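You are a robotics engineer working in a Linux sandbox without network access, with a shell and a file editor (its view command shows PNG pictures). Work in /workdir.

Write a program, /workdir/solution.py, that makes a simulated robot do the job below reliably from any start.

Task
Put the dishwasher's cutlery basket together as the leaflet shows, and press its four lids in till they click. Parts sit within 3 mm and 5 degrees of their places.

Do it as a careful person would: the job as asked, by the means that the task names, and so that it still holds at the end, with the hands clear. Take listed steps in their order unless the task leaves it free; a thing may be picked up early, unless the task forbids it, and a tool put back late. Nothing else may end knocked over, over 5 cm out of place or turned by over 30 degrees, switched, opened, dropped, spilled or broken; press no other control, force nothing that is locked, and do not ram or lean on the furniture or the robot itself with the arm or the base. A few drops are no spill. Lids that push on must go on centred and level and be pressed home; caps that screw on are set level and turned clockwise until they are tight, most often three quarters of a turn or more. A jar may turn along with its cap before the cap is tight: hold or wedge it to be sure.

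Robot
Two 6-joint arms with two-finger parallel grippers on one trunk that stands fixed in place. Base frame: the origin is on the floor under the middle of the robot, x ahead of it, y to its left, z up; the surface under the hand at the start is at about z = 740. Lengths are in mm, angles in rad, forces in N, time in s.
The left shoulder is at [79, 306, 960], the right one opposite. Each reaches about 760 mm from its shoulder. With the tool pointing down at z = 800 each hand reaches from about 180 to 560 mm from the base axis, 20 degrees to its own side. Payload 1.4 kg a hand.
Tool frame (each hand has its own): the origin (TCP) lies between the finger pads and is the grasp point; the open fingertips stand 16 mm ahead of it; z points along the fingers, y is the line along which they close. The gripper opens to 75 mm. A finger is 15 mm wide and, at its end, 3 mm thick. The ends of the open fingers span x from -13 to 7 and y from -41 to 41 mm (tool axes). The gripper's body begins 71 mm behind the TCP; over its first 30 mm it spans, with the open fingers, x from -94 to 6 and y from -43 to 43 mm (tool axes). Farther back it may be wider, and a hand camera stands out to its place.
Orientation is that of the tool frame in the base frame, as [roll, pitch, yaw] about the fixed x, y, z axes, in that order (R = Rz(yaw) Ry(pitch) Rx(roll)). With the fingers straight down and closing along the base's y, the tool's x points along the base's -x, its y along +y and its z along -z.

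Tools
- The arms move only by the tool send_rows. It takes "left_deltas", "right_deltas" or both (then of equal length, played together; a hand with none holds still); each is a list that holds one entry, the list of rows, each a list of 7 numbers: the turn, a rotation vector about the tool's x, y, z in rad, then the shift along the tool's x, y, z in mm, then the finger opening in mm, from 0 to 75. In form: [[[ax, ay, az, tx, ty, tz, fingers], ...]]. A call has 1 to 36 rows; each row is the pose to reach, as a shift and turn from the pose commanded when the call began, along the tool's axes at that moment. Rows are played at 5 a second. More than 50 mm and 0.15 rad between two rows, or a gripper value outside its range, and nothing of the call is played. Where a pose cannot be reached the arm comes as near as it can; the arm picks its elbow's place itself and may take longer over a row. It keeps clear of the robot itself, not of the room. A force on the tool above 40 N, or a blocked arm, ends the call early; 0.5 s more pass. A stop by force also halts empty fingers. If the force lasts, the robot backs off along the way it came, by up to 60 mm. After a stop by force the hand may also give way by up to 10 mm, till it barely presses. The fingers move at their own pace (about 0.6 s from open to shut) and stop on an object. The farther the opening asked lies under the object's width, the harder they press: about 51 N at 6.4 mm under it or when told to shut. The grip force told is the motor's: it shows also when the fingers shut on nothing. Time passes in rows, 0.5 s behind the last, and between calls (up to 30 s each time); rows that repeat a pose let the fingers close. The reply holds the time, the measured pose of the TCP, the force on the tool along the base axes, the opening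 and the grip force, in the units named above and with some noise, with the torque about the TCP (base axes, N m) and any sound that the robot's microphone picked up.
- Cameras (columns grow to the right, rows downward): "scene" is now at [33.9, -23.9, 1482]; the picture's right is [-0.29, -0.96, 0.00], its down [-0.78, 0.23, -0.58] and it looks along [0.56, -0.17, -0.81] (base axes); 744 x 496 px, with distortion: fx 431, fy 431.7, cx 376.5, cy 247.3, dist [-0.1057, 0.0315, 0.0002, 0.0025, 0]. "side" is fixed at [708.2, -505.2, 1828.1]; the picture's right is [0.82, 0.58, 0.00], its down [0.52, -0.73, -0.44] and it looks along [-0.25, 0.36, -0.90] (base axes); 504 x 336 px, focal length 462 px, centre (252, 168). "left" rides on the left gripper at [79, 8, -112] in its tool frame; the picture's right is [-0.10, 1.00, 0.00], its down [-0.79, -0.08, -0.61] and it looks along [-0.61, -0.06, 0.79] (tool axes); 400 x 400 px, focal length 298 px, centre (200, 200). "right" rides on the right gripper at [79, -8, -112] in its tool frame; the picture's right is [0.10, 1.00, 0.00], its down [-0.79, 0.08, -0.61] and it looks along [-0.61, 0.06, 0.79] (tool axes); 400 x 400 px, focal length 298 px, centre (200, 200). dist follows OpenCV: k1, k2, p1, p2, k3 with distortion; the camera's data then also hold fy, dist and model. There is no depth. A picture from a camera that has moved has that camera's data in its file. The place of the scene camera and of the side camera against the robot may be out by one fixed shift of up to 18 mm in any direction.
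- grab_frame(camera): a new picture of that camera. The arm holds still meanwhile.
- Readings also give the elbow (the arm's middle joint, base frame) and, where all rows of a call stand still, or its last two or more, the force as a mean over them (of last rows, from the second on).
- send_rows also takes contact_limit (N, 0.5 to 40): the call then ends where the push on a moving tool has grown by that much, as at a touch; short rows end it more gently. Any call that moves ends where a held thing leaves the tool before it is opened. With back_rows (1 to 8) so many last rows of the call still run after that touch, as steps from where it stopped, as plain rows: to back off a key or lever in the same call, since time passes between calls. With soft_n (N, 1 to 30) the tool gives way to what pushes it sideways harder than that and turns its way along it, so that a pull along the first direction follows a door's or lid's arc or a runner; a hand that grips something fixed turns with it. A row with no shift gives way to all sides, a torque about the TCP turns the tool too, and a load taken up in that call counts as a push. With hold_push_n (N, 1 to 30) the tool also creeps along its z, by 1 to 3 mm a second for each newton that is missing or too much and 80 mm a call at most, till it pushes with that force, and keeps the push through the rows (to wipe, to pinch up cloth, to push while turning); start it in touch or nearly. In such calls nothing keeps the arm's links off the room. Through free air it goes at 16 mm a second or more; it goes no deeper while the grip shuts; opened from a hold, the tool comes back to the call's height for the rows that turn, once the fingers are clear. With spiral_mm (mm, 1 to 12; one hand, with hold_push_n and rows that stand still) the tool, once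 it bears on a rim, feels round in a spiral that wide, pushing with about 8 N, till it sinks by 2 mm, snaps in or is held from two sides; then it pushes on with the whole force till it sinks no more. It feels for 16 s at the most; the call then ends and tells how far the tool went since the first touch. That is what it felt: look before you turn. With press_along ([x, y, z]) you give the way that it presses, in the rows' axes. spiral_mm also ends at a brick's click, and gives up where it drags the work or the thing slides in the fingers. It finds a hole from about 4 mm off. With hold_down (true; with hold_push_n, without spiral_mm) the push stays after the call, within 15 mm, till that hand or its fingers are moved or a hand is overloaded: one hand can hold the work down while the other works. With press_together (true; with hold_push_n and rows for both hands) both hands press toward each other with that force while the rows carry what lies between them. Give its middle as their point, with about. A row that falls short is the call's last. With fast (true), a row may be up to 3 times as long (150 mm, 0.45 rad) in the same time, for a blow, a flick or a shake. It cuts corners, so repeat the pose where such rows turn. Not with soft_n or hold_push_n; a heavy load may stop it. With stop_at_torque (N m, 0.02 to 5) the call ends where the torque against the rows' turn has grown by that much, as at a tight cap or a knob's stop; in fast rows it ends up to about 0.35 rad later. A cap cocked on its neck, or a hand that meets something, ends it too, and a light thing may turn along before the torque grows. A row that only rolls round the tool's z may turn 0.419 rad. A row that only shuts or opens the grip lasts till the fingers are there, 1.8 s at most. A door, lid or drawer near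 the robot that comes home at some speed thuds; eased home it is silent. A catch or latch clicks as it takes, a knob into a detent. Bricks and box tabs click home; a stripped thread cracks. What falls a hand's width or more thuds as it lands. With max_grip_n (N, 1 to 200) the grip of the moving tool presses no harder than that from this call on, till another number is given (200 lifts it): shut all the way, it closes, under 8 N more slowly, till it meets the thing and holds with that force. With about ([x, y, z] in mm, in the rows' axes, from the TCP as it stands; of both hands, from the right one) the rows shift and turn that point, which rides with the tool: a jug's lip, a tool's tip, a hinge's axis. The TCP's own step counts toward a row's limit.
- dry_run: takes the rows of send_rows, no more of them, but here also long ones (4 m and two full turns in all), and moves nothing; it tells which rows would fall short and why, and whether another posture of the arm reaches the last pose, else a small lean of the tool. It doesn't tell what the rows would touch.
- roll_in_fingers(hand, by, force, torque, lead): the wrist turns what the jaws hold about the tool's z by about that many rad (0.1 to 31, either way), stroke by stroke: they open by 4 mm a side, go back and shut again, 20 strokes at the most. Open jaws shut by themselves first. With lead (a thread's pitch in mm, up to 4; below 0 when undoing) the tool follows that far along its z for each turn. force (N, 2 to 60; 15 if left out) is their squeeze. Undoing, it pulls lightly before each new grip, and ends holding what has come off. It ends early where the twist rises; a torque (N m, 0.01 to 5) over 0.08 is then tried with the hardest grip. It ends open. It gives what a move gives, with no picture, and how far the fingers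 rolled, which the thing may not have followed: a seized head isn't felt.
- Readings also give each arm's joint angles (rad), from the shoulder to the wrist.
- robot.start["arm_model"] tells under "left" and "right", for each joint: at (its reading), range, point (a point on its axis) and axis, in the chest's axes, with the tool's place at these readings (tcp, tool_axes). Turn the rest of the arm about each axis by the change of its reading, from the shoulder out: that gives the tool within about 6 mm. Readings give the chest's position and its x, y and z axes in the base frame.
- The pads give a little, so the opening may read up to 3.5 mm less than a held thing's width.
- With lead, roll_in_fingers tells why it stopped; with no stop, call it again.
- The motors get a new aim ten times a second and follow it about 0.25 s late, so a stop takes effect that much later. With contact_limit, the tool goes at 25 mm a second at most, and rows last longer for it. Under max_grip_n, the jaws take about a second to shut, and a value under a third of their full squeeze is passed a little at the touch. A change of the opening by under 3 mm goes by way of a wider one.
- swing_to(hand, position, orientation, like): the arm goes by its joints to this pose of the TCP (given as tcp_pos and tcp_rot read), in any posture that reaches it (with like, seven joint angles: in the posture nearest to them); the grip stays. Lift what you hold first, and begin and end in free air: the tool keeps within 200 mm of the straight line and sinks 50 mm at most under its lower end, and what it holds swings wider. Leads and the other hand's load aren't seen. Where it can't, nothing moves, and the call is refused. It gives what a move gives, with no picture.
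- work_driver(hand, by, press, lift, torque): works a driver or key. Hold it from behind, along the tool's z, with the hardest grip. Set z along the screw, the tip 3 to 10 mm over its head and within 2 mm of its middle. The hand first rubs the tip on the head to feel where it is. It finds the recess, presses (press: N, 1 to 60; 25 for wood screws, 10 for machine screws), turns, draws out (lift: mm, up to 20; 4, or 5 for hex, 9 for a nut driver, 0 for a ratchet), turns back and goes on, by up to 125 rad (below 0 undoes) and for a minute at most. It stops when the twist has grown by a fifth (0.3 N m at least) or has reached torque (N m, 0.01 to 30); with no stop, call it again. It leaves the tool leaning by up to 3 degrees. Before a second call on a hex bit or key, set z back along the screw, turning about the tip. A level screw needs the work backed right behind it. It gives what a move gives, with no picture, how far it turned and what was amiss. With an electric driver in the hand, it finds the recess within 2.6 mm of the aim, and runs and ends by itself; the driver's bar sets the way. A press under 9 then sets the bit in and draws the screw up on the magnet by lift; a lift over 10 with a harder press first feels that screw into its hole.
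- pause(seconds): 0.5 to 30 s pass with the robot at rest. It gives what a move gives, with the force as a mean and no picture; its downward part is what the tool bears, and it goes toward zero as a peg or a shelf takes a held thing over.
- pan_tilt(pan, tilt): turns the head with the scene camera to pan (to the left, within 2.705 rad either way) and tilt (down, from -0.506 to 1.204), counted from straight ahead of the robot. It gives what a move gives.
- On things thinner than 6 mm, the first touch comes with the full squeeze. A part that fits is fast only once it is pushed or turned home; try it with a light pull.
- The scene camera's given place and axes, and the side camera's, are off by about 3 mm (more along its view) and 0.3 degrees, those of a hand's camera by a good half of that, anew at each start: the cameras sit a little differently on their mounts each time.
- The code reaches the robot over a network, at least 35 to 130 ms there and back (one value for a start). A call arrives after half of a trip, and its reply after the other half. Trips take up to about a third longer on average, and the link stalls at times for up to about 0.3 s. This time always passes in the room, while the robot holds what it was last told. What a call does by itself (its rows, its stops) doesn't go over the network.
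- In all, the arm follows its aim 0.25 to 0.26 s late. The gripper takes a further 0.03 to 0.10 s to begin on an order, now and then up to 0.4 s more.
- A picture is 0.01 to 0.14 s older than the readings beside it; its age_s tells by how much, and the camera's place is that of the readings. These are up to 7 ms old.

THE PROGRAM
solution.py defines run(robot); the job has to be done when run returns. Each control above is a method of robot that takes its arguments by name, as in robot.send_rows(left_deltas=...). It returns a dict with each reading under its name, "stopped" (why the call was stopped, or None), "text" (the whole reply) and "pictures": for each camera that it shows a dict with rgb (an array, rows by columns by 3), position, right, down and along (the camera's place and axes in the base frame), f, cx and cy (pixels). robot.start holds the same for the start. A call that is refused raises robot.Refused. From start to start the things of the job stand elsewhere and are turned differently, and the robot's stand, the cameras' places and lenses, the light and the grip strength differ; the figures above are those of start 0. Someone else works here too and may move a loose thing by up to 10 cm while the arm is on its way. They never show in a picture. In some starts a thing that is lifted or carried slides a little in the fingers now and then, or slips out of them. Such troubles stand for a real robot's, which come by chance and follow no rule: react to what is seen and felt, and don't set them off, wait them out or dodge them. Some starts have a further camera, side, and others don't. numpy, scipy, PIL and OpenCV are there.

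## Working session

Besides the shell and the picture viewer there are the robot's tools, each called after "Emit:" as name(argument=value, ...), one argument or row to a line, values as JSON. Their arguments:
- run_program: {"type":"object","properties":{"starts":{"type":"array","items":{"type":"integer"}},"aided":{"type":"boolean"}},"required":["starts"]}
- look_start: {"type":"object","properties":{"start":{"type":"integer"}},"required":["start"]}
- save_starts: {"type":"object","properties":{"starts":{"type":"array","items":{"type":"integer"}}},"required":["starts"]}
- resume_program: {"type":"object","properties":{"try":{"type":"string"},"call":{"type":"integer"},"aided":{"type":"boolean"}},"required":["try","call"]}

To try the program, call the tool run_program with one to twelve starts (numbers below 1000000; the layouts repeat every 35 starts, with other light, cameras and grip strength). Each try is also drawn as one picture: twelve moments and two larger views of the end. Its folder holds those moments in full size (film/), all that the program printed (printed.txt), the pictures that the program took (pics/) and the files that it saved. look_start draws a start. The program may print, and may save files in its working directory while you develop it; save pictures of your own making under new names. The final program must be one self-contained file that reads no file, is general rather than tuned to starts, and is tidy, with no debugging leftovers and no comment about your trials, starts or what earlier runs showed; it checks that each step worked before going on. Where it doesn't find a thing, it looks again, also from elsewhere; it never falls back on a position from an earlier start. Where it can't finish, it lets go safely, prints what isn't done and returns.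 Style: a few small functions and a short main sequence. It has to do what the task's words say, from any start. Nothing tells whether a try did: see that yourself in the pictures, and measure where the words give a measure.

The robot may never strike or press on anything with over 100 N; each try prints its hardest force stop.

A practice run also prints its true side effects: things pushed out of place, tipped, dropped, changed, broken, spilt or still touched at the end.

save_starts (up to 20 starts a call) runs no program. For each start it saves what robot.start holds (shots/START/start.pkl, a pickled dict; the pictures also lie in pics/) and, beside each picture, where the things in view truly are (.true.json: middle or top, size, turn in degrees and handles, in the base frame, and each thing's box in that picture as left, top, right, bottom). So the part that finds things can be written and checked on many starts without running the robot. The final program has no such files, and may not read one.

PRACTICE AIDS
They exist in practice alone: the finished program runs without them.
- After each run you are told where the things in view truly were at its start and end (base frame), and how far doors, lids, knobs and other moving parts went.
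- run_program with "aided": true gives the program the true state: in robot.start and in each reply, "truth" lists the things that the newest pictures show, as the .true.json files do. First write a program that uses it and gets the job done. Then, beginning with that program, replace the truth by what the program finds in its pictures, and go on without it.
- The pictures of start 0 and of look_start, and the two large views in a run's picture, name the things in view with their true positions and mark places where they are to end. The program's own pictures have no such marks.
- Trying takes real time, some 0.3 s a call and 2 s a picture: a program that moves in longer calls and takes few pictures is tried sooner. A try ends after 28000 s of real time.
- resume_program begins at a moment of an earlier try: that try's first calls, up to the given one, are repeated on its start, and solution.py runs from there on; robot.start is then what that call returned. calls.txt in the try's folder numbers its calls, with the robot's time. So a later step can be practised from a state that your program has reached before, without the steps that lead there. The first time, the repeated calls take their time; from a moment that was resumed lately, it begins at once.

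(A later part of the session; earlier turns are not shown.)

```bash
cd /workdir; python3 - <<'E'
import json,pickle,os
for s in range(35):
    T={}
    for c in ['scene','left','right','side']:
        p=f'shots/{s}/pics/000_{c}.true.json'
        if os.path.exists(p):
            for t in json.load(open(p))['things']:
                T[(t['name'],tuple(t['centre']))]=t
    st=pickle.load(open(f'shots/{s}/start.pkl','rb'))
    print('==',s,list(st['pictures']),st['left_tcp_pos'],st['right_tcp_pos'],st['chest position'],st.get('head pan, tilt'), st['pictures']['scene']['position'],st['pictures']['scene']['rgb'].shape,st['pictures']['right']['rgb'].shape)
    o=''
    for k,t in sorted(T.items()):
        if 'basket' in k[0] or 'stand' in k[0] or 'rack' in k[0]:
            o+=f" {k[0].split()[-1][:4]}{[int(x) for x in t['centre']]}{[int(x) for x in t['size']]}{int(t['yaw'])};".replace(', ',',')
    print(o)
E
```

```text
== 0 ['scene', 'right', 'left', 'side'] [298.2, 398.6, 982.3] [317.9, -232.4, 984.7] [0.1, -0.0, 960.0] [-0.29, 0.946] [  33.9  -23.9 1482. ] (496, 744, 3) (400, 400, 3)
 divi[535,136,787][103,3,83]9; divi[542,97,787][103,3,83]9; divi[548,57,787][103,3,83]9; hand[528,-315,813][195,10,134]27; bask[560,-107,787][202,110,95]-95; stan[528,-315,751][160,44,22]27; lid[314,127,751][91,49,22]-176; lid[350,-226,751][91,49,22]9; lid[372,-321,751][91,49,22]4; lid[417,-120,751][91,49,22]-117;
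== 1 ['scene', 'right', 'left', 'side'] [271.9, 27.9, 986.2] [296.1, -260.0, 985.4] [-0.0, -0.2, 960.1] None [ 441.  -987.6 1284. ] (496, 744, 3) (400, 400, 3)
 divi[415,136,787][103,3,83]4; divi[418,96,787][103,3,83]4; divi[421,56,787][103,3,83]4; hand[438,-308,813][195,10,134]0; bask[430,-94,787][202,110,95]34; stan[418,96,751][80,124,22]4; stan[438,-308,751][160,44,22]0; lid[209,-135,751][91,49,22]-16; lid[223,34,751][91,49,22]98; lid[231,149,751][91,49,22]-131; lid[274,-276,751][91,49,22]-119; shoe[460,253,746][18,18,13]-90;
== 2 ['scene', 'right', 'left', 'side'] [309.3, 122.3, 986.5] [248.7, -115.2, 1024.9] [0.0, -0.3, 960.1] None [  -6.7 2416.3 1241. ] (496, 744, 3) (400, 400, 3)
 divi[465,211,787][103,3,83]-16; divi[476,249,787][103,3,83]-16; divi[488,287,787][103,3,83]-16; hand[498,-187,813][195,10,134]2; bask[498,5,787][202,110,95]-64; stan[476,249,751][80,124,22]-16; stan[498,-187,751][160,44,22]2; lid[269,108,751][91,49,22]-80; lid[297,210,751][91,49,22]18; lid[328,-8,751][91,49,22]136; lid[342,-132,751][91,49,22]-100; shoe[510,353,746][18,18,13]-90;
== 3 ['scene', 'right', 'left', 'side'] [283.1, 438.5, 983.2] [293.7, -159.9, 1008.7] [0.0, 0.1, 960.1] None [  304.4 -1062.9  1440.1] (496, 744, 3) (400, 400, 3)
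 divi[541,147,787][103,3,83]0; divi[541,187,787][103,3,83]0; divi[542,107,787][103,3,83]0; hand[545,-310,813][195,10,134]-6; bask[560,-35,787][202,110,95]-89; lid[300,26,751][91,49,22]-88; lid[323,-163,751][91,49,22]-75; lid[397,180,751][91,49,22]28; lid[423,-98,751][91,49,22]-92;
== 4 ['scene', 'right', 'left', 'side'] [285.5, 428.4, 982.8] [313.1, -238.8, 1004.7] [-0.1, 0.1, 959.9] None [ 763.7 -636.1 1555.3] (496, 744, 3) (400, 400, 3)
 divi[512,177,787][103,3,83]17; divi[523,139,787][103,3,83]17; divi[535,101,787][103,3,83]17; hand[561,-246,813][195,10,134]-4; bask[530,-61,787][202,110,95]-89; stan[561,-246,751][160,44,22]-4; lid[339,183,751][91,49,22]123; lid[345,-148,751][91,49,22]136; lid[353,-267,751][91,49,22]38; lid[379,33,751][91,49,22]-54;
== 5 ['scene', 'right', 'left', 'side'] [259.2, 464.2, 1028.0] [317.5, -100.9, 985.8] [0.1, 0.1, 959.8] None [ 589.9 -747.9 1472.6] (496, 744, 3) (400, 400, 3)
 divi[485,214,787][103,3,83]-1; divi[486,254,787][103,3,83]-1; divi[487,294,787][103,3,83]-1; hand[563,-160,813][195,10,134]-7; bask[565,-23,787][202,110,95]-3; stan[563,-160,751][160,44,22]-7; lid[374,-134,751][91,49,22]-104; lid[376,14,751][91,49,22]-176; lid[444,128,751][91,49,22]-149; lid[603,128,751][91,49,22]31;
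== 6 ['scene', 'right', 'left', 'side'] [280.6, 435.9, 983.0] [291.6, -161.6, 1031.7] [0.1, -0.1, 959.9] [-0.192, 1.066] [  26.8  -14.1 1472.6] (496, 744, 3) (400, 400, 3)
 divi[521,163,787][103,3,83]-1; divi[522,203,787][103,3,83]-1; divi[523,243,787][103,3,83]-1; hand[429,-224,813][195,10,134]-29; bask[513,-12,787][202,110,95]93; stan[429,-224,751][160,44,22]-29; lid[274,-233,751][91,49,22]141; lid[279,-95,751][91,49,22]160; lid[384,-52,751][91,49,22]73; lid[385,106,751][91,49,22]-61;
== 7 ['scene', 'right', 'left', 'side'] [270.1, 45.3, 986.2] [296.1, -260.3, 985.5] [-0.0, -0.2, 960.1] None [-446.5 2318.3 2208.7] (496, 744, 3) (400, 400, 3)
 divi[445,118,787][103,3,83]0; divi[445,158,787][103,3,83]0; divi[445,198,787][103,3,83]0; hand[510,-274,813][195,10,134]-7; bask[507,-75,787][202,110,95]-115; stan[445,158,751][80,124,22]0; stan[510,-274,751][160,44,22]-7; lid[304,161,751][91,49,22]-10; lid[306,26,751][91,49,22]165; lid[342,-124,751][91,49,22]179; lid[355,-288,751][91,49,22]83; shoe[510,253,746][18,18,13]-90;
== 8 ['scene', 'right', 'left', 'side'] [277.8, 446.9, 982.5] [333.6, -209.7, 984.8] [-0.1, 0.0, 960.1] None [ 482.6 -955.5 1323.2] (496, 744, 3) (400, 400, 3)
 divi[459,221,787][103,3,83]36; divi[482,188,787][103,3,83]36; divi[506,156,787][103,3,83]36; hand[560,-221,813][195,10,134]-7; bask[489,-47,787][202,110,95]-94; stan[560,-221,751][160,44,22]-7; lid[292,-46,751][91,49,22]156; lid[303,-221,751][91,49,22]-61; lid[341,229,751][91,49,22]-157; lid[355,105,751][91,49,22]77;
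== 9 ['scene', 'right', 'left', 'side'] [289.7, 421.7, 983.0] [307.6, -246.9, 984.7] [-0.1, 0.2, 959.9] None [-347.5 2401.4 1181. ] (496, 744, 3) (400, 400, 3)
 divi[432,90,787][103,3,83]-26; divi[450,127,787][103,3,83]-26; divi[467,163,787][103,3,83]-26; hand[496,-285,813][195,10,134]11; bask[543,-71,787][202,110,95]-87; stan[496,-285,751][160,44,22]11; lid[305,134,751][91,49,22]-35; lid[321,-218,751][91,49,22]96; lid[407,-15,751][91,49,22]56; lid[414,-180,751][91,49,22]-100;
== 10 ['scene', 'right', 'left', 'side'] [281.1, 436.3, 1023.0] [329.7, -215.4, 985.5] [-0.0, 0.1, 959.9] None [ 701.1 -753.9 1305.6] (496, 744, 3) (400, 400, 3)
 divi[537,190,787][103,3,83]7; divi[542,151,787][103,3,83]7; divi[547,111,787][103,3,83]7; hand[525,-232,813][195,10,134]6; bask[536,-50,787][202,110,95]80; stan[525,-232,751][160,44,22]6; lid[309,39,751][91,49,22]93; lid[323,-177,751][91,49,22]-174; lid[387,159,751][91,49,22]11; lid[401,7,751][91,49,22]-115;
== 11 ['scene', 'right', 'left', 'side'] [270.3, 36.5, 986.3] [332.2, -211.9, 985.4] [0.0, -0.0, 960.2] None [-785.  2324.4 2221.3] (496, 744, 3) (400, 400, 3)
 divi[375,184,787][103,3,83]13; divi[384,145,787][103,3,83]13; divi[393,106,787][103,3,83]13; hand[458,-286,813][195,10,134]-1; bask[401,-50,787][202,110,95]-91; stan[384,145,751][80,124,22]13; stan[458,-286,751][160,44,22]-1; lid[221,-239,751][91,49,22]66; lid[237,199,751][91,49,22]-175; lid[248,34,751][91,49,22]4; lid[259,-69,751][91,49,22]-5; shoe[460,253,746][18,18,13]-90;
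== 12 ['scene', 'right', 'left', 'side'] [294.1, 411.4, 984.3] [292.6, -264.2, 985.5] [-0.1, 0.0, 960.1] None [ 543.8 -893.9 1354.9] (496, 744, 3) (400, 400, 3)
 divi[454,109,787][103,3,83]1; divi[455,29,787][103,3,83]1; divi[455,69,787][103,3,83]1; hand[469,-289,813][195,10,134]6; bask[526,-115,787][202,110,95]-94; stan[469,-289,751][160,44,22]6; lid[273,31,751][91,49,22]134; lid[289,-100,751][91,49,22]37; lid[321,-201,751][91,49,22]178; lid[333,177,751][91,49,22]-47;
== 13 ['scene', 'right', 'left', 'side'] [252.3, 475.1, 1006.4] [315.6, -107.2, 985.8] [-0.1, 0.1, 960.1] [0.176, 1.077] [  26.1   12.8 1471.7] (496, 744, 3) (400, 400, 3)
 divi[449,292,787][103,3,83]5; divi[453,252,787][103,3,83]5; divi[456,212,787][103,3,83]5; hand[478,-86,813][195,10,134]-8; bask[469,32,787][202,110,95]179; stan[478,-86,751][160,44,22]-8; lid[275,-42,751][91,49,22]-81; lid[286,120,751][91,49,22]75; lid[318,280,751][91,49,22]-74; lid[341,-198,751][91,49,22]168;
== 14 ['scene', 'right', 'left', 'side'] [267.0, 459.8, 983.4] [296.8, -149.9, 985.6] [-0.1, -0.0, 959.9] None [ 622.5 -769.  1395.5] (496, 744, 3) (400, 400, 3)
 divi[517,250,787][103,3,83]5; divi[520,210,787][103,3,83]5; divi[523,170,787][103,3,83]5; hand[467,-199,813][195,10,134]-2; bask[509,-99,787][202,110,95]-2; stan[467,-199,751][160,44,22]-2; lid[301,-115,751][91,49,22]88; lid[356,55,751][91,49,22]50; lid[385,227,751][91,49,22]-151; lid[523,62,751][91,49,22]-177;
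== 15 ['scene', 'right', 'left', 'side'] [274.6, 443.5, 984.0] [290.7, -164.8, 985.4] [0.0, 0.1, 960.1] [-0.11, 0.976] [  34.7   -8.9 1479.5] (496, 744, 3) (400, 400, 3)
 divi[494,234,787][103,3,83]23; divi[509,197,787][103,3,83]23; divi[524,160,787][103,3,83]23; hand[394,-233,813][195,10,134]15; bask[525,-52,787][202,110,95]68; stan[394,-233,751][160,44,22]15; lid[242,-156,751][91,49,22]98; lid[332,210,751][91,49,22]150; lid[341,-38,751][91,49,22]-59; lid[357,92,751][91,49,22]122;
== 16 ['scene', 'right', 'left', 'side'] [256.0, 99.2, 1013.0] [263.1, -75.3, 984.9] [-0.2, -0.0, 959.9] None [ 453.9 2516.7 1495.6] (496, 744, 3) (400, 400, 3)
 divi[470,243,787][103,3,83]1; divi[470,283,787][103,3,83]1; divi[471,203,787][103,3,83]1; hand[469,-194,813][195,10,134]12; bask[481,3,787][202,110,95]-104; stan[470,243,751][80,124,22]1; stan[469,-194,751][160,44,22]12; lid[265,289,751][91,49,22]127; lid[272,12,751][91,49,22]133; lid[310,-100,751][91,49,22]155; lid[324,160,751][91,49,22]-75; shoe[510,353,746][18,18,13]-90;
== 17 ['scene', 'right', 'left', 'side'] [225.4, 500.0, 1011.2] [264.0, -71.7, 985.5] [-0.1, -0.0, 960.0] None [ 717.9  798.3 2206.2] (496, 744, 3) (400, 400, 3)
 divi[476,260,787][103,3,83]0; divi[476,300,787][103,3,83]0; divi[476,340,787][103,3,83]0; hand[537,-143,813][195,10,134]-17; bask[422,94,787][202,110,95]-117; lid[255,53,751][91,49,22]19; lid[262,243,751][91,49,22]107; lid[323,-91,751][91,49,22]83; lid[356,274,751][91,49,22]-79;
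== 18 ['scene', 'right', 'left', 'side'] [292.5, 415.4, 984.2] [312.7, -239.6, 1014.6] [0.1, -0.0, 960.0] [-0.384, 1.04] [  24.7  -28.6 1474.6] (496, 744, 3) (400, 400, 3)
 divi[476,113,787][103,3,83]-9; divi[483,153,787][103,3,83]-9; divi[489,192,787][103,3,83]-9; hand[405,-265,813][195,10,134]0; bask[491,-78,787][202,110,95]163; stan[405,-265,751][160,44,22]0; lid[263,-69,751][91,49,22]-122; lid[267,58,751][91,49,22]103; lid[314,-199,751][91,49,22]-178; lid[352,168,751][91,49,22]159;
== 19 ['scene', 'right', 'left', 'side'] [301.0, 395.0, 982.5] [339.3, -335.7, 985.5] [0.1, 0.1, 959.9] [-0.134, 1.103] [  24.4   -9.5 1469.9] (496, 744, 3) (400, 400, 3)
 divi[461,181,787][103,3,83]28; divi[480,146,787][103,3,83]28; divi[499,111,787][103,3,83]28; hand[405,-282,813][195,10,134]-6; bask[417,-144,787][202,110,95]-178; stan[405,-282,751][160,44,22]-6; lid[228,-269,751][91,49,22]18; lid[240,-160,751][91,49,22]59; lid[277,-5,751][91,49,22]-128; lid[326,154,751][91,49,22]-4;
== 20 ['scene', 'right', 'left', 'side'] [284.9, 431.6, 1025.9] [331.2, -213.7, 985.8] [0.1, -0.0, 959.9] None [ 514.6 -853.9 1533.5] (496, 744, 3) (400, 400, 3)
 divi[551,109,787][103,3,83]-9; divi[557,148,787][103,3,83]-9; divi[563,188,787][103,3,83]-9; hand[523,-280,813][195,10,134]6; bask[500,-83,787][202,110,95]-43; stan[523,-280,751][160,44,22]6; lid[311,-63,751][91,49,22]178; lid[315,90,751][91,49,22]2; lid[335,-200,751][91,49,22]-74; lid[433,171,751][91,49,22]-19;
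== 21 ['scene', 'right', 'left', 'side'] [257.7, 469.8, 983.3] [302.0, -140.0, 986.0] [-0.0, -0.1, 959.8] None [ 705.7  983.1 2215.4] (496, 744, 3) (400, 400, 3)
 divi[507,277,787][103,3,83]6; divi[511,237,787][103,3,83]6; divi[515,197,787][103,3,83]6; hand[564,-149,813][195,10,134]1; bask[557,46,787][202,110,95]-10; stan[564,-149,751][160,44,22]1; lid[336,189,751][91,49,22]-71; lid[337,-23,751][91,49,22]171; lid[368,-168,751][91,49,22]130; lid[381,72,751][91,49,22]4;
== 22 ['scene', 'right', 'left', 'side'] [319.8, 229.9, 984.5] [264.7, -69.2, 984.7] [-0.0, -0.0, 960.0] None [ 125.1 2147.9 1726.3] (496, 744, 3) (400, 400, 3)
 divi[376,337,787][103,3,83]13; divi[384,298,787][103,3,83]13; divi[393,259,787][103,3,83]13; hand[410,-97,813][195,10,134]15; bask[444,65,787][202,110,95]-88; stan[384,298,751][80,124,22]13; stan[410,-97,751][160,44,22]15; lid[213,196,751][91,49,22]97; lid[233,-134,751][91,49,22]-104; lid[270,8,751][91,49,22]142; lid[316,138,751][91,49,22]55; shoe[460,403,746][18,18,13]-90; shoe[460,461,746][18,18,13]-90;
== 23 ['scene', 'right', 'left', 'side'] [297.5, 405.1, 983.2] [320.4, -230.5, 1021.5] [-0.0, 0.0, 960.0] None [ 690.8 -752.3 1555.8] (496, 744, 3) (400, 400, 3)
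 divi[540,57,787][103,3,83]-3; divi[542,97,787][103,3,83]-3; divi[545,137,787][103,3,83]-3; hand[503,-284,813][195,10,134]-3; bask[533,-107,787][202,110,95]177; stan[503,-284,751][160,44,22]-3; lid[316,-318,751][91,49,22]75; lid[335,-152,751][91,49,22]82; lid[344,-25,751][91,49,22]-146; lid[402,89,751][91,49,22]152;
== 24 ['scene', 'right', 'left', 'side'] [268.3, 459.5, 1006.7] [310.7, -119.1, 985.4] [0.2, 0.1, 960.0] None [-1054.2  2456.9  1122.5] (496, 744, 3) (400, 400, 3)
 divi[553,138,787][103,3,83]0; divi[553,178,787][103,3,83]0; divi[553,218,787][103,3,83]0; hand[545,-178,813][195,10,134]14; bask[615,-19,787][202,110,95]20; stan[545,-178,751][160,44,22]14; lid[399,-173,751][91,49,22]-105; lid[421,127,751][91,49,22]-171; lid[435,283,751][91,49,22]-60; lid[437,-26,751][91,49,22]-90;
== 25 ['scene', 'right', 'left', 'side'] [300.6, 398.0, 982.1] [311.5, -305.3, 985.5] [-0.1, 0.1, 960.0] [-0.476, 0.993] [  25.1  -36.7 1478.2] (496, 744, 3) (400, 400, 3)
 divi[536,50,787][103,3,83]-11; divi[543,89,787][103,3,83]-11; divi[551,128,787][103,3,83]-11; hand[610,-320,813][195,10,134]0; bask[472,-120,787][202,110,95]-144; lid[270,-36,751][91,49,22]-105; lid[274,-292,751][91,49,22]-174; lid[295,-157,751][91,49,22]50; lid[327,108,751][91,49,22]-104;
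== 26 ['scene', 'right', 'left', 'side'] [314.0, 109.8, 986.8] [295.7, -152.3, 985.7] [-0.2, -0.1, 960.0] None [ 412.3 -910.3 1352. ] (496, 744, 3) (400, 400, 3)
 divi[488,259,787][103,3,83]3; divi[490,219,787][103,3,83]3; divi[493,179,787][103,3,83]3; hand[464,-181,813][195,10,134]2; bask[485,-10,787][202,110,95]-90; stan[490,219,751][80,124,22]3; stan[464,-181,751][160,44,22]2; lid[286,-177,751][91,49,22]34; lid[299,267,751][91,49,22]141; lid[310,-20,751][91,49,22]16; lid[343,94,751][91,49,22]-147; shoe[510,353,746][18,18,13]-90;
== 27 ['scene', 'right', 'left', 'side'] [295.0, 413.8, 1022.0] [319.4, -231.5, 1018.6] [-0.0, 0.0, 959.9] None [ 616.4 1919.6 1410.2] (496, 744, 3) (400, 400, 3)
 divi[567,116,787][103,3,83]-2; divi[568,156,787][103,3,83]-2; divi[570,196,787][103,3,83]-2; hand[519,-296,813][195,10,134]-15; bask[508,-135,787][202,110,95]11; stan[519,-296,751][160,44,22]-15; lid[330,-93,751][91,49,22]-171; lid[335,-287,751][91,49,22]-155; lid[341,2,751][91,49,22]170; lid[471,21,751][91,49,22]-151;
== 28 ['scene', 'right', 'left', 'side'] [245.8, 487.8, 984.2] [268.0, -55.7, 985.4] [-0.1, 0.0, 959.8] None [ 735.  -501.4 1546.4] (496, 744, 3) (400, 400, 3)
 divi[514,344,787][103,3,83]3; divi[517,304,787][103,3,83]3; divi[519,264,787][103,3,83]3; hand[491,-136,813][195,10,134]-15; bask[512,26,787][202,110,95]-172; stan[491,-136,751][160,44,22]-15; lid[317,-148,751][91,49,22]172; lid[322,90,751][91,49,22]75; lid[359,333,751][91,49,22]-149; lid[384,226,751][91,49,22]-156;
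== 29 ['scene', 'right', 'left', 'side'] [235.5, 497.5, 983.9] [265.1, -62.2, 985.7] [0.2, -0.1, 959.9] None [ 750.4 -139.9 1955.7] (496, 744, 3) (400, 400, 3)
 divi[545,346,787][103,3,83]9; divi[552,307,787][103,3,83]9; divi[558,267,787][103,3,83]9; hand[599,-125,813][195,10,134]-4; bask[556,91,787][202,110,95]-103; lid[337,-7,751][91,49,22]69; lid[346,295,751][91,49,22]63; lid[366,135,751][91,49,22]-82; lid[421,-7,751][91,49,22]91;
== 30 ['scene', 'right', 'left', 'side'] [285.0, 429.5, 983.1] [291.5, -162.7, 1023.4] [-0.0, 0.1, 959.9] [-0.148, 1.031] [  30.   -11.3 1475.1] (496, 744, 3) (400, 400, 3)
 divi[453,99,787][103,3,83]-17; divi[465,138,787][103,3,83]-17; divi[476,176,787][103,3,83]-17; hand[497,-283,813][195,10,134]28; bask[519,-68,787][202,110,95]-86; stan[497,-283,751][160,44,22]28; lid[284,-125,751][91,49,22]-103; lid[342,107,751][91,49,22]58; lid[371,-13,751][91,49,22]-167; lid[387,-154,751][91,49,22]-75;
== 31 ['scene', 'right', 'left', 'side'] [261.8, 466.4, 984.2] [295.3, -156.4, 985.8] [0.1, 0.0, 960.2] None [ 249.2 -976.8 1406.6] (496, 744, 3) (400, 400, 3)
 divi[488,182,787][103,3,83]-29; divi[507,217,787][103,3,83]-29; divi[527,252,787][103,3,83]-29; hand[464,-163,813][195,10,134]13; bask[522,8,787][202,110,95]-80; stan[464,-163,751][160,44,22]13; lid[274,137,751][91,49,22]136; lid[289,-180,751][91,49,22]-5; lid[335,6,751][91,49,22]64; lid[338,243,751][91,49,22]157;
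== 32 ['scene', 'right', 'left', 'side'] [293.8, 406.9, 982.0] [312.5, -239.1, 984.4] [0.0, 0.2, 959.9] [-0.339, 0.965] [  31.3  -27.2 1480.4] (496, 744, 3) (400, 400, 3)
 divi[497,169,787][103,3,83]7; divi[502,129,787][103,3,83]7; divi[507,90,787][103,3,83]7; hand[546,-291,813][195,10,134]9; bask[438,-80,787][202,110,95]-96; lid[275,-272,751][91,49,22]-169; lid[283,-149,751][91,49,22]1; lid[296,-46,751][91,49,22]112; lid[350,169,751][91,49,22]92;
== 33 ['scene', 'right', 'left', 'side'] [268.6, 53.2, 985.9] [323.9, -223.6, 985.4] [-0.1, -0.0, 960.0] None [  216.9 -1022.6  1415.5] (496, 744, 3) (400, 400, 3)
 divi[308,158,787][103,3,83]-17; divi[320,196,787][103,3,83]-17; divi[331,235,787][103,3,83]-17; hand[395,-230,813][195,10,134]-9; bask[445,-48,787][202,110,95]62; stan[320,196,751][80,124,22]-17; stan[395,-230,751][160,44,22]-9; lid[205,223,751][91,49,22]71; lid[231,-214,751][91,49,22]36; lid[233,-96,751][91,49,22]38; lid[238,33,751][91,49,22]162; shoe[460,303,746][18,18,13]-90;
== 34 ['scene', 'right', 'left', 'side'] [299.1, 403.1, 1012.1] [311.7, -240.5, 984.3] [0.1, 0.1, 959.9] None [ 582.9 -923.9 1367.6] (496, 744, 3) (400, 400, 3)
 divi[444,52,787][103,3,83]-3; divi[446,92,787][103,3,83]-3; divi[448,132,787][103,3,83]-3; hand[500,-333,813][195,10,134]-19; bask[480,-113,787][202,110,95]-116; stan[500,-333,751][160,44,22]-19; lid[289,-166,751][91,49,22]-73; lid[308,-313,751][91,49,22]153; lid[343,61,751][91,49,22]89; lid[578,133,751][91,49,22]99;
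```

View /workdir/v/m0.png

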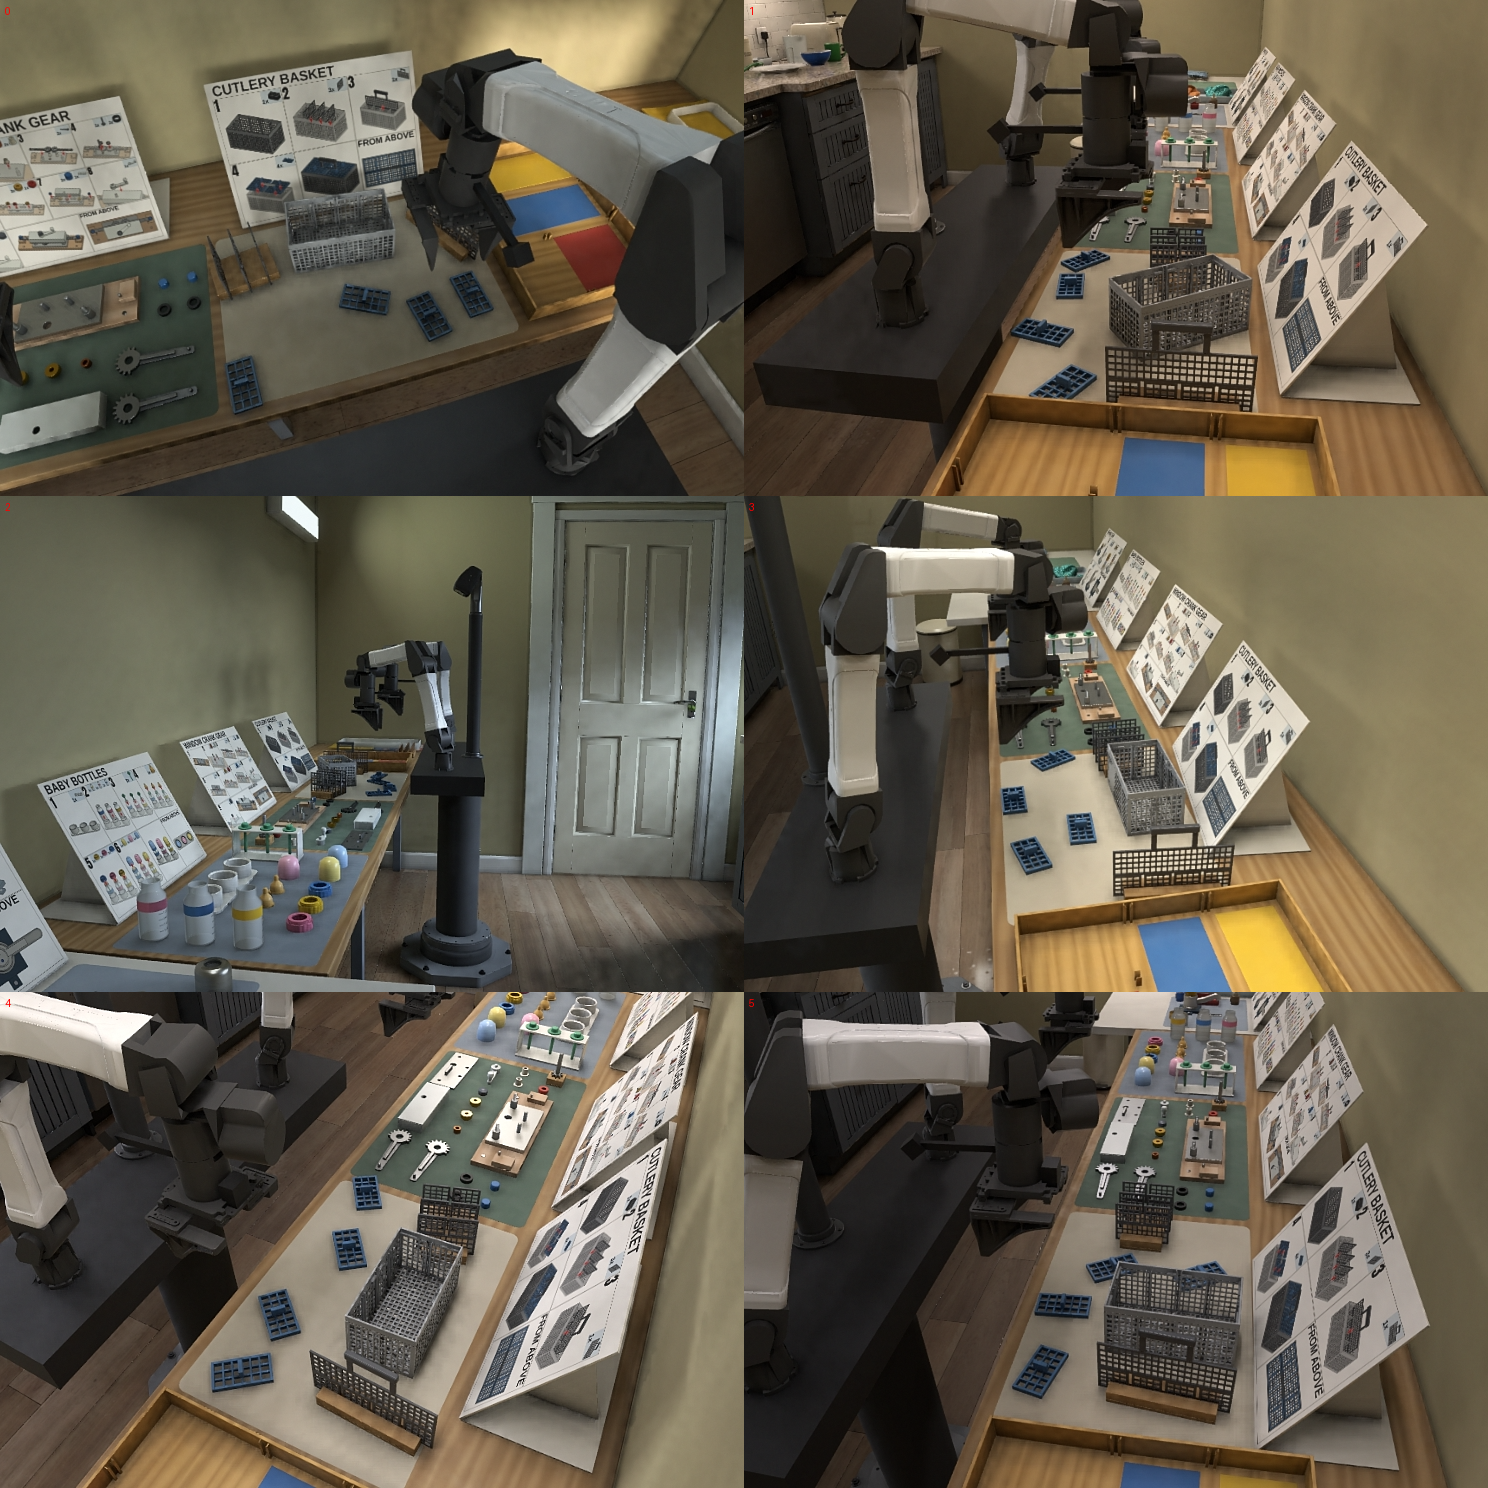

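View /workdir/v/m1.png

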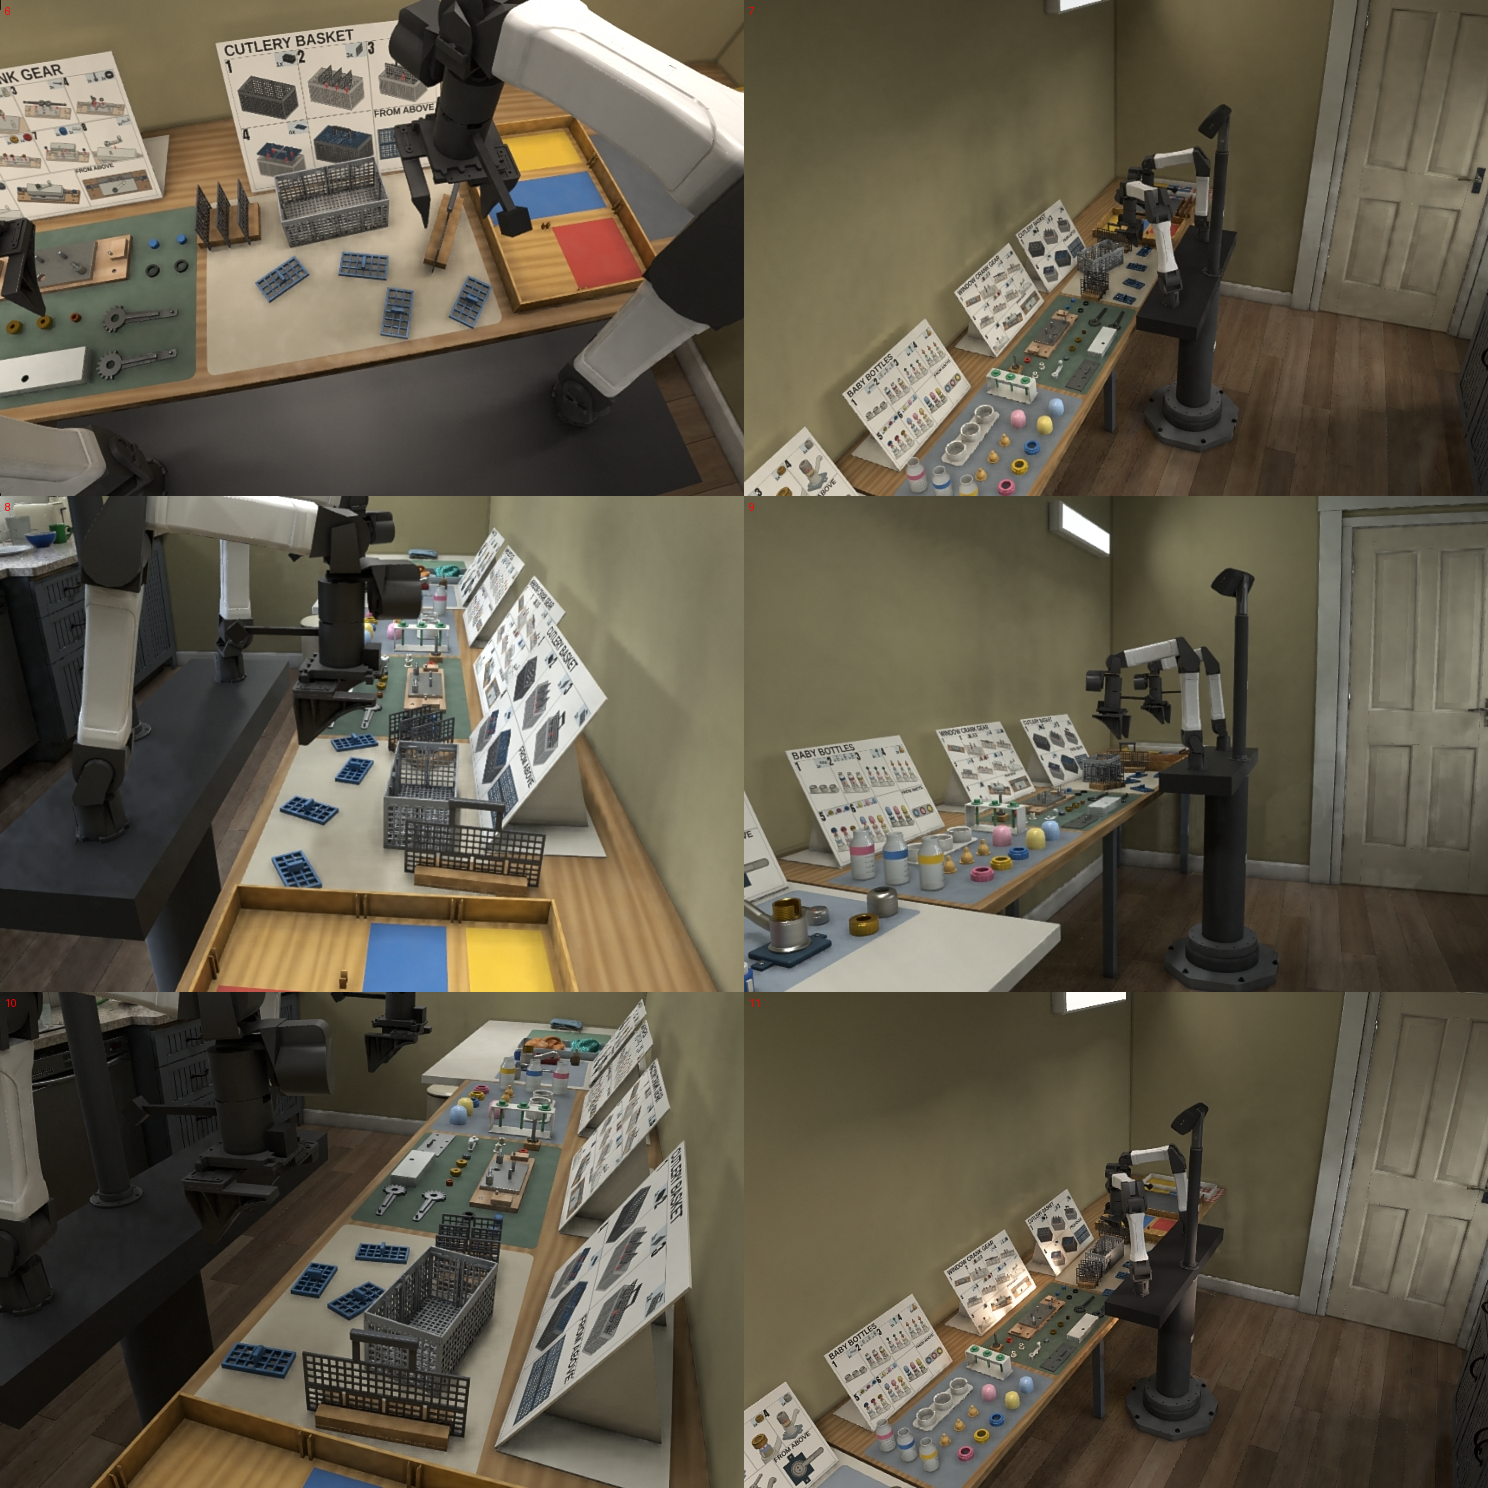

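```bash
cd /workdir; cat > kin.py <<'E'
import numpy as np
from scipy.spatial.transform import Rotation as Rot
def pose(R=None,p=(0,0,0)):
    T=np.eye(4)
    if R is not None: T[:3,:3]=R
    T[:3,3]=p
    return T
def rv(v): return Rot.from_rotvec(v).as_matrix()
def inv(T):
    return pose(T[:3,:3].T,-T[:3,:3].T@T[:3,3])
def down(yaw=0,lean=0):
    # tool pointing down, heading yaw, fingers leaning forward by lean
    return rv([0,0,yaw])@rv([0,-lean,0])@np.diag([-1.,1,-1])
class Arm:
    def __init__(s,start,hand):
        m=start['arm_model'][hand]; k=[0,1,3,4,5,6]
        C=np.array(start['chest axes']).T; c=np.array(start['chest position'])
        s.at=np.array(m['at'])[k]; s.rng=np.array(m['range'])[k]
        s.pt=np.array(m['point'])[k]@C.T+c; s.ax=np.array(m['axis'])[k]@C.T
        s.ax/=np.linalg.norm(s.ax,axis=1)[:,None]
        s.T0=pose(Rot.from_matrix(C@np.array(m['tool_axes']).T).as_matrix(),C@m['tcp']+c)
    def fk(s,q,jac=False):
        T=np.eye(4);A=[];P=[]
        for a,p,d in zip(s.ax,s.pt,q-s.at):
            A.append(T[:3,:3]@a);P.append(T[:3,:3]@p+T[:3,3])
            R=rv(a*d);T=T@pose(R,p-R@p)
        T=T@s.T0
        if not jac: return T
        A=np.array(A);P=np.array(P)
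        return T,np.vstack([np.cross(A,T[:3,3]-P).T,A.T])
    def ik(s,G,q=None,m=0.03):
        q=s.at.copy() if q is None else q.copy()
        w=np.array([1,1,1,200,200,200.])
        for i in range(60):
            T,J=s.fk(q,True)
            e=np.r_[G[:3,3]-T[:3,3],Rot.from_matrix(G[:3,:3]@T[:3,:3].T).as_rotvec()]*w
            if np.linalg.norm(e)<.1: break
            J=J*w[:,None]
            d=np.linalg.solve(J.T@J+100*np.eye(6),J.T@e)
            d*=min(1,.4/np.abs(d).max())
            q=np.clip(q+d,s.rng[:,0]+m,s.rng[:,1]-m)
        return q,np.linalg.norm(e)
E
python3 - <<'E'
from kin import *
import pickle
st=pickle.load(open('shots/0/start.pkl','rb'))
A=Arm(st,'right')
print(np.round(A.pt,1)); print(np.round(inv(A.T0)[:3,:3]@A.pt.T+inv(A.T0)[:3,3:],1).T); print(np.round(A.T0[:3,:3].T@A.ax.T,3).T)
for yaw in [0,45,90]:
  print('yaw rel',yaw)
  for z in [760,820,860,920,980]:
    o=[]
    for lean in [-15,0,15,30,45,60]:
        r=[d for d in range(100,800,20) if A.ik(pose(down(np.radians(yaw),np.radians(lean)),[60+d,-300,z]))[1]<1]
        o.append((lean,r[0],r[-1]) if r else None)
    print(z,o)
E
cat > ex.py <<'E'
import numpy as np, pickle, cv2
from kin import *
def tcp(r,h): return pose(Rot.from_euler('xyz',r[h+'_tcp_rot']).as_matrix(),r[h+'_tcp_pos'])
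def diff(A,B):
    D=inv(A)@B
    return np.r_[Rot.from_matrix(D[:3,:3]).as_rotvec(),D[:3,3]]
class Hand:
    def __init__(s,robot,h):
        s.robot=robot;s.h=h;s.r=robot.start;s.cmd=tcp(s.r,h);s.g=75.;s.n=0
    def go(s,G,g=None,step=25,turn=.12,hold=1,show=True,**kw):
        if g is not None: s.g=g
        d=diff(s.cmd,G)
        n=int(np.ceil(max(np.linalg.norm(d[3:])/step,np.linalg.norm(d[:3])/turn,1e-6)))
        n=min(n,36-hold)
        rows=[list(d*(i+1)/n)+[s.g] for i in range(n)]+[list(d)+[s.g]]*hold
        s.r=s.robot.send_rows(**{s.h+'_deltas':[[[float(x) for x in r] for r in rows]]},**kw)
        s.cmd=G.copy()
        if show:
            e=tcp(s.r,s.h)
            print(s.h,'t',s.r['time'],'cmd',G[:3,3].round(1),'off',(e[:3,3]-G[:3,3]).round(1),np.degrees(diff(G,e)[:3]).round(1),'F',s.r[s.h+'_ft_force'],'w',s.r[s.h+'_grip_width'],s.r['stopped'])
        return s.r
    def snap(s,name):
        r=s.robot.grab_frame(camera=s.h)
        pickle.dump(r,open(name+'.pkl','wb'))
        return r
E
cat > solution.py <<'E'
import sys; sys.path.insert(0,'/workdir')
from ex import *
import os,time
def look(pos,yaw,lean,h):
    # camera at pos
    R=down(np.radians(yaw),np.radians(lean))
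    return pose(R,np.array(pos)-R@np.array([79,8 if h=='left' else -8,-112]))
def run(robot):
    print(os.getcwd(),os.cpu_count(),[x for x in dir(robot) if x[0]!='_'])
    print(robot.start['truth'])
    R=Hand(robot,'right');L=Hand(robot,'left')
    r=L.go(pose(down(),[300,330,1000]))
    print(r['text']); print(r.keys(), list(r['pictures']))
    print(robot.dry_run(right_deltas=[[[0,0,0,-400,0,0,75]]]))
    r=R.snap('a0');print(r['text']); print(r.keys())
    k=1
    for pos,yaw,lean in [((330,-120,1060),20,-10),((350,-50,1020),10,-10),((380,-100,1010),30,-15),((380,-150,1010),80,-10),((400,-100,1000),90,-10),((340,-280,1030),40,0),((420,-380,1020),80,10),((200,-240,930),0,-10)]:
        R.go(look(pos,yaw,lean,'right'));R.snap(f'a{k}');k+=1
E
```

```text
[[  60.1 -300.   919.1]
 [  79.6 -295.7  960. ]
 [ 115.8 -287.8 1221.4]
 [ 362.1 -233.8 1224.8]
 [ 400.8 -225.3 1150.9]
 [ 362.1 -233.5 1115.5]]
[[ 257.8  -68.3   65.2]
 [ 238.3  -63.6   24.4]
 [ 202.5  -53.5 -237. ]
 [ -43.8    0.6 -240.3]
 [ -82.6    8.5 -166.3]
 [ -43.9    0.  -131. ]]
[[ 0.001  0.008 -1.   ]
 [ 0.214  0.977  0.008]
 [ 0.214  0.977  0.008]
 [ 0.214  0.977  0.008]
 [ 0.977 -0.214  0.   ]
 [ 0.    -0.     1.   ]]
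yaw rel 0
760 [(-15, 100, 420), (0, 100, 480), (15, 140, 540), (30, 200, 600), (45, 260, 660), (60, 320, 720)]
820 [(-15, 100, 400), (0, 100, 480), (15, 100, 540), (30, 140, 600), (45, 240, 660), (60, 300, 720)]
860 [(-15, 100, 380), (0, 100, 460), (15, 100, 520), (30, 100, 600), (45, 140, 660), (60, 280, 720)]
920 [(-15, 100, 320), (0, 100, 420), (15, 100, 500), (30, 100, 580), (45, 120, 640), (60, 180, 700)]
980 [(-15, 140, 200), (0, 100, 360), (15, 100, 480), (30, 100, 540), (45, 100, 620), (60, 140, 680)]
yaw rel 45
760 [(-15, 100, 440), (0, 100, 500), (15, 120, 540), (30, 160, 580), (45, 180, 620), (60, 140, 660)]
820 [(-15, 100, 440), (0, 100, 480), (15, 100, 540), (30, 100, 580), (45, 100, 620), (60, 140, 660)]
860 [(-15, 100, 420), (0, 100, 480), (15, 100, 520), (30, 100, 560), (45, 100, 620), (60, 140, 660)]
920 [(-15, 100, 360), (0, 100, 440), (15, 100, 500), (30, 100, 540), (45, 120, 600), (60, 140, 640)]
980 [(-15, 120, 260), (0, 100, 380), (15, 100, 460), (30, 100, 520), (45, 140, 560), (60, 160, 620)]
yaw rel 90
760 [(-15, 100, 520), (0, 100, 520), (15, 100, 520), (30, 120, 520), (45, 260, 500), None]
820 [(-15, 100, 500), (0, 100, 520), (15, 100, 520), (30, 120, 500), (45, 260, 500), None]
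860 [(-15, 100, 500), (0, 100, 500), (15, 100, 500), (30, 120, 500), (45, 260, 480), None]
920 [(-15, 100, 460), (0, 100, 460), (15, 100, 460), (30, 120, 460), (45, 260, 420), None]
980 [(-15, 120, 400), (0, 120, 400), (15, 140, 400), (30, 180, 380), None, None]
```

Emit:
run_program(
  starts=[11],
  aided=true,
)

```text
start 11: the program ran to its end; ended at 20 s after 19 calls; force stops 0; side effects: none; picture: runs/003_start11/film.png
truly, at the start (base frame, mm): dishwasher cutlery basket middle [401.0, -50.0, 787.0], turned -91.0 degrees; basket divider middle [375.0, 184.0, 787.0], turned 13.0 degrees; basket divider middle [384.0, 145.0, 787.0], turned 13.0 degrees; basket divider middle [393.0, 106.0, 787.0], turned 13.0 degrees; basket handle middle [458.0, -286.0, 813.0], turned -1.0 degrees; slotted basket lid middle [237.0, 199.0, 751.0], turned -175.0 degrees; slotted basket lid middle [248.0, 34.0, 751.0], turned 4.0 degrees; slotted basket lid middle [259.0, -69.0, 751.0], turned -5.0 degrees; slotted basket lid middle [221.0, -239.0, 751.0], turned 66.0 degrees; handle stand middle [458.0, -286.0, 751.0], turned -1.0 degrees; divider stand middle [384.0, 145.0, 751.0], turned 13.0 degrees; spacer ring middle [400.0, 253.0, 744.0], turned -90.0 degrees; track shoe middle [460.0, 253.0, 746.0], turned -90.0 degrees; bamboo linen tray middle [400.0, -505.0, 762.0], turned -90.0 degrees; leaflet middle [649.0, -30.0, 873.0], turned -88.0 degrees; spacer ring middle [400.0, 311.0, 744.0], turned -90.0 degrees
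truly, at the end (base frame, mm): dishwasher cutlery basket middle [401.0, -50.0, 787.0], turned -91.0 degrees; basket divider middle [375.0, 184.0, 787.0], turned 13.0 degrees; basket divider middle [384.0, 145.0, 787.0], turned 13.0 degrees; basket divider middle [393.0, 106.0, 787.0], turned 13.0 degrees; basket handle middle [458.0, -286.0, 813.0], turned -1.0 degrees; slotted basket lid middle [237.0, 199.0, 751.0], turned -175.0 degrees; slotted basket lid middle [248.0, 34.0, 751.0], turned 4.0 degrees; slotted basket lid middle [259.0, -69.0, 751.0], turned -5.0 degrees; slotted basket lid middle [221.0, -239.0, 751.0], turned 66.0 degrees; toothed window arm middle [308.0, 330.0, 746.0], turned -93.0 degrees; toothed window arm middle [224.0, 330.0, 746.0], turned -88.0 degrees; spacer ring middle [400.0, 311.0, 744.0], turned -90.0 degrees; handle stand middle [458.0, -286.0, 751.0], turned -1.0 degrees; spacer ring middle [400.0, 253.0, 744.0], turned -90.0 degrees; gear cover middle [228.0, 501.0, 752.0], turned -90.0 degrees; track shoe middle [460.0, 253.0, 746.0], turned -90.0 degrees
.0], 'size': [91.0, 49.0, 22.0], 'yaw': -175.0, 'tilt': 0, 'foot_top_z': [740.0, 762.0]}, {'name': 'slotted basket lid', 'centre': [248.0, 34.0, 751.0], 'size': [91.0, 49.0, 22.0], 'yaw': 4.0, 'tilt': 0, 'foot_top_z': [740.0, 762.0]}, {'name': 'slotted basket lid', 'centre': [259.0, -69.0, 751.0], 'size': [91.0, 49.0, 22.0], 'yaw': -5.0, 'tilt': 0, 'foot_top_z': [740.0, 762.0]}, {'name': 'slotted basket lid', 'centre': [221.0, -239.0, 751.0], 'size': [91.0, 49.0, 22.0], 'yaw': 66.0, 'tilt': 0, 'foot_top_z': [740.0, 762.0]}, {'name': 'toothed window arm', 'centre': [308.0, 330.0, 746.0], 'size': [146.0, 53.0, 13.0], 'yaw': -93.0, 'tilt': 0, 'foot_top_z': [740.0, 753.0]}, {'name':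 'toothed window arm', 'centre': [224.0, 330.0, 746.0], 'size': [146.0, 53.0, 13.0], 'yaw': -88.0, 'tilt': 0, 'foot_top_z': [740.0, 753.0]}, {'name': 'spacer ring', 'centre': [400.0, 311.0, 744.0], 'size': [25.0, 25.0, 8.0], 'yaw': -90.0, 'tilt': 0, 'foot_top_z': [740.0, 748.0]}, {'name': 'handle stand', 'centre': [458.0, -286.0, 751.0], 'size': [160.0, 44.0, 22.0], 'yaw': -1.0, 'tilt': 0, 'foot_top_z': [740.0, 762.0]}, {'name': 'spacer ring', 'centre': [400.0, 253.0, 744.0], 'size': [25.0, 25.0, 8.0], 'yaw': -90.0, 'tilt': 0, 'foot_top_z': [740.0, 748.0]}, {'name': 'gear cover', 'centre': [228.0, 501.0, 752.0], 'size': [168.0, 59.0, 24.0], 'yaw': -90.0, 'tilt': 0, 'foot_top_z': [740.0, 764.0]}, {'name': 'track shoe', 'centre': [460.0, 253.0, 746.0], 'size': [18.0, 18.0, 13.0], 'yaw': -90.0, 'tilt': 0, 'foot_top_z': [740.0, 753.0]}], 'pictures': {}}
taken
dict_keys(['stopped', 'text', 'taken', 'truth', 'pictures'])
right t 5.4 cmd [382.1 -92.5 936. ] off [ -7.4 -15.9   6.8] [-0.3 -1.9  2.5] F [-7.6, -5.1, -3.0] w 75.0 None
right t 6.7 cmd [406.1 -32.  896. ] off [-15.7 -41.8  21.3] [ 0.  -2.  -1.7] F [-9.2, -6.8, -2.4] w 75.0 None
right t 7.7 cmd [417.  -69.4 881.4] off [-26.3  -8.1  33.4] [-3.5 -6.5 15.1] F [-5.3, -2.7, -0.4] w 75.0 None
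right t 10.3 cmd [382.3 -91.1 886. ] off [-29.2   2.4  22.8] [ 1.8 -3.2 16.4] F [4.3, 2.8, 1.2] w 75.0 None
right t 11.9 cmd [392.  -41.6 876. ] off [-16.9  -2.3  33.1] [ 3.  -3.  16.6] F [-5.7, -7.1, -2.1] w 75.0 None
right t 14.5 cmd [ 395.4 -223.1  918. ] off [-66.8   3.1  18.8] [ 1.8 -5.6 15.1] F [3.1, 1.5, 0.6] w 75.0 None
right t 16.7 cmd [ 429.  -282.8  923.4] off [-84.2  -3.1  17.9] [ 7.7 -3.2 14.3] F [-0.3, 2.4, 0.6] w 75.0 None
right t 20.1 cmd [ 258.4 -232.   806. ] off [-52.1  42.2   8.4] [-5.1 -6.1 14.5] F [1.4, -0.9, 1.1] w 75.0 None
```

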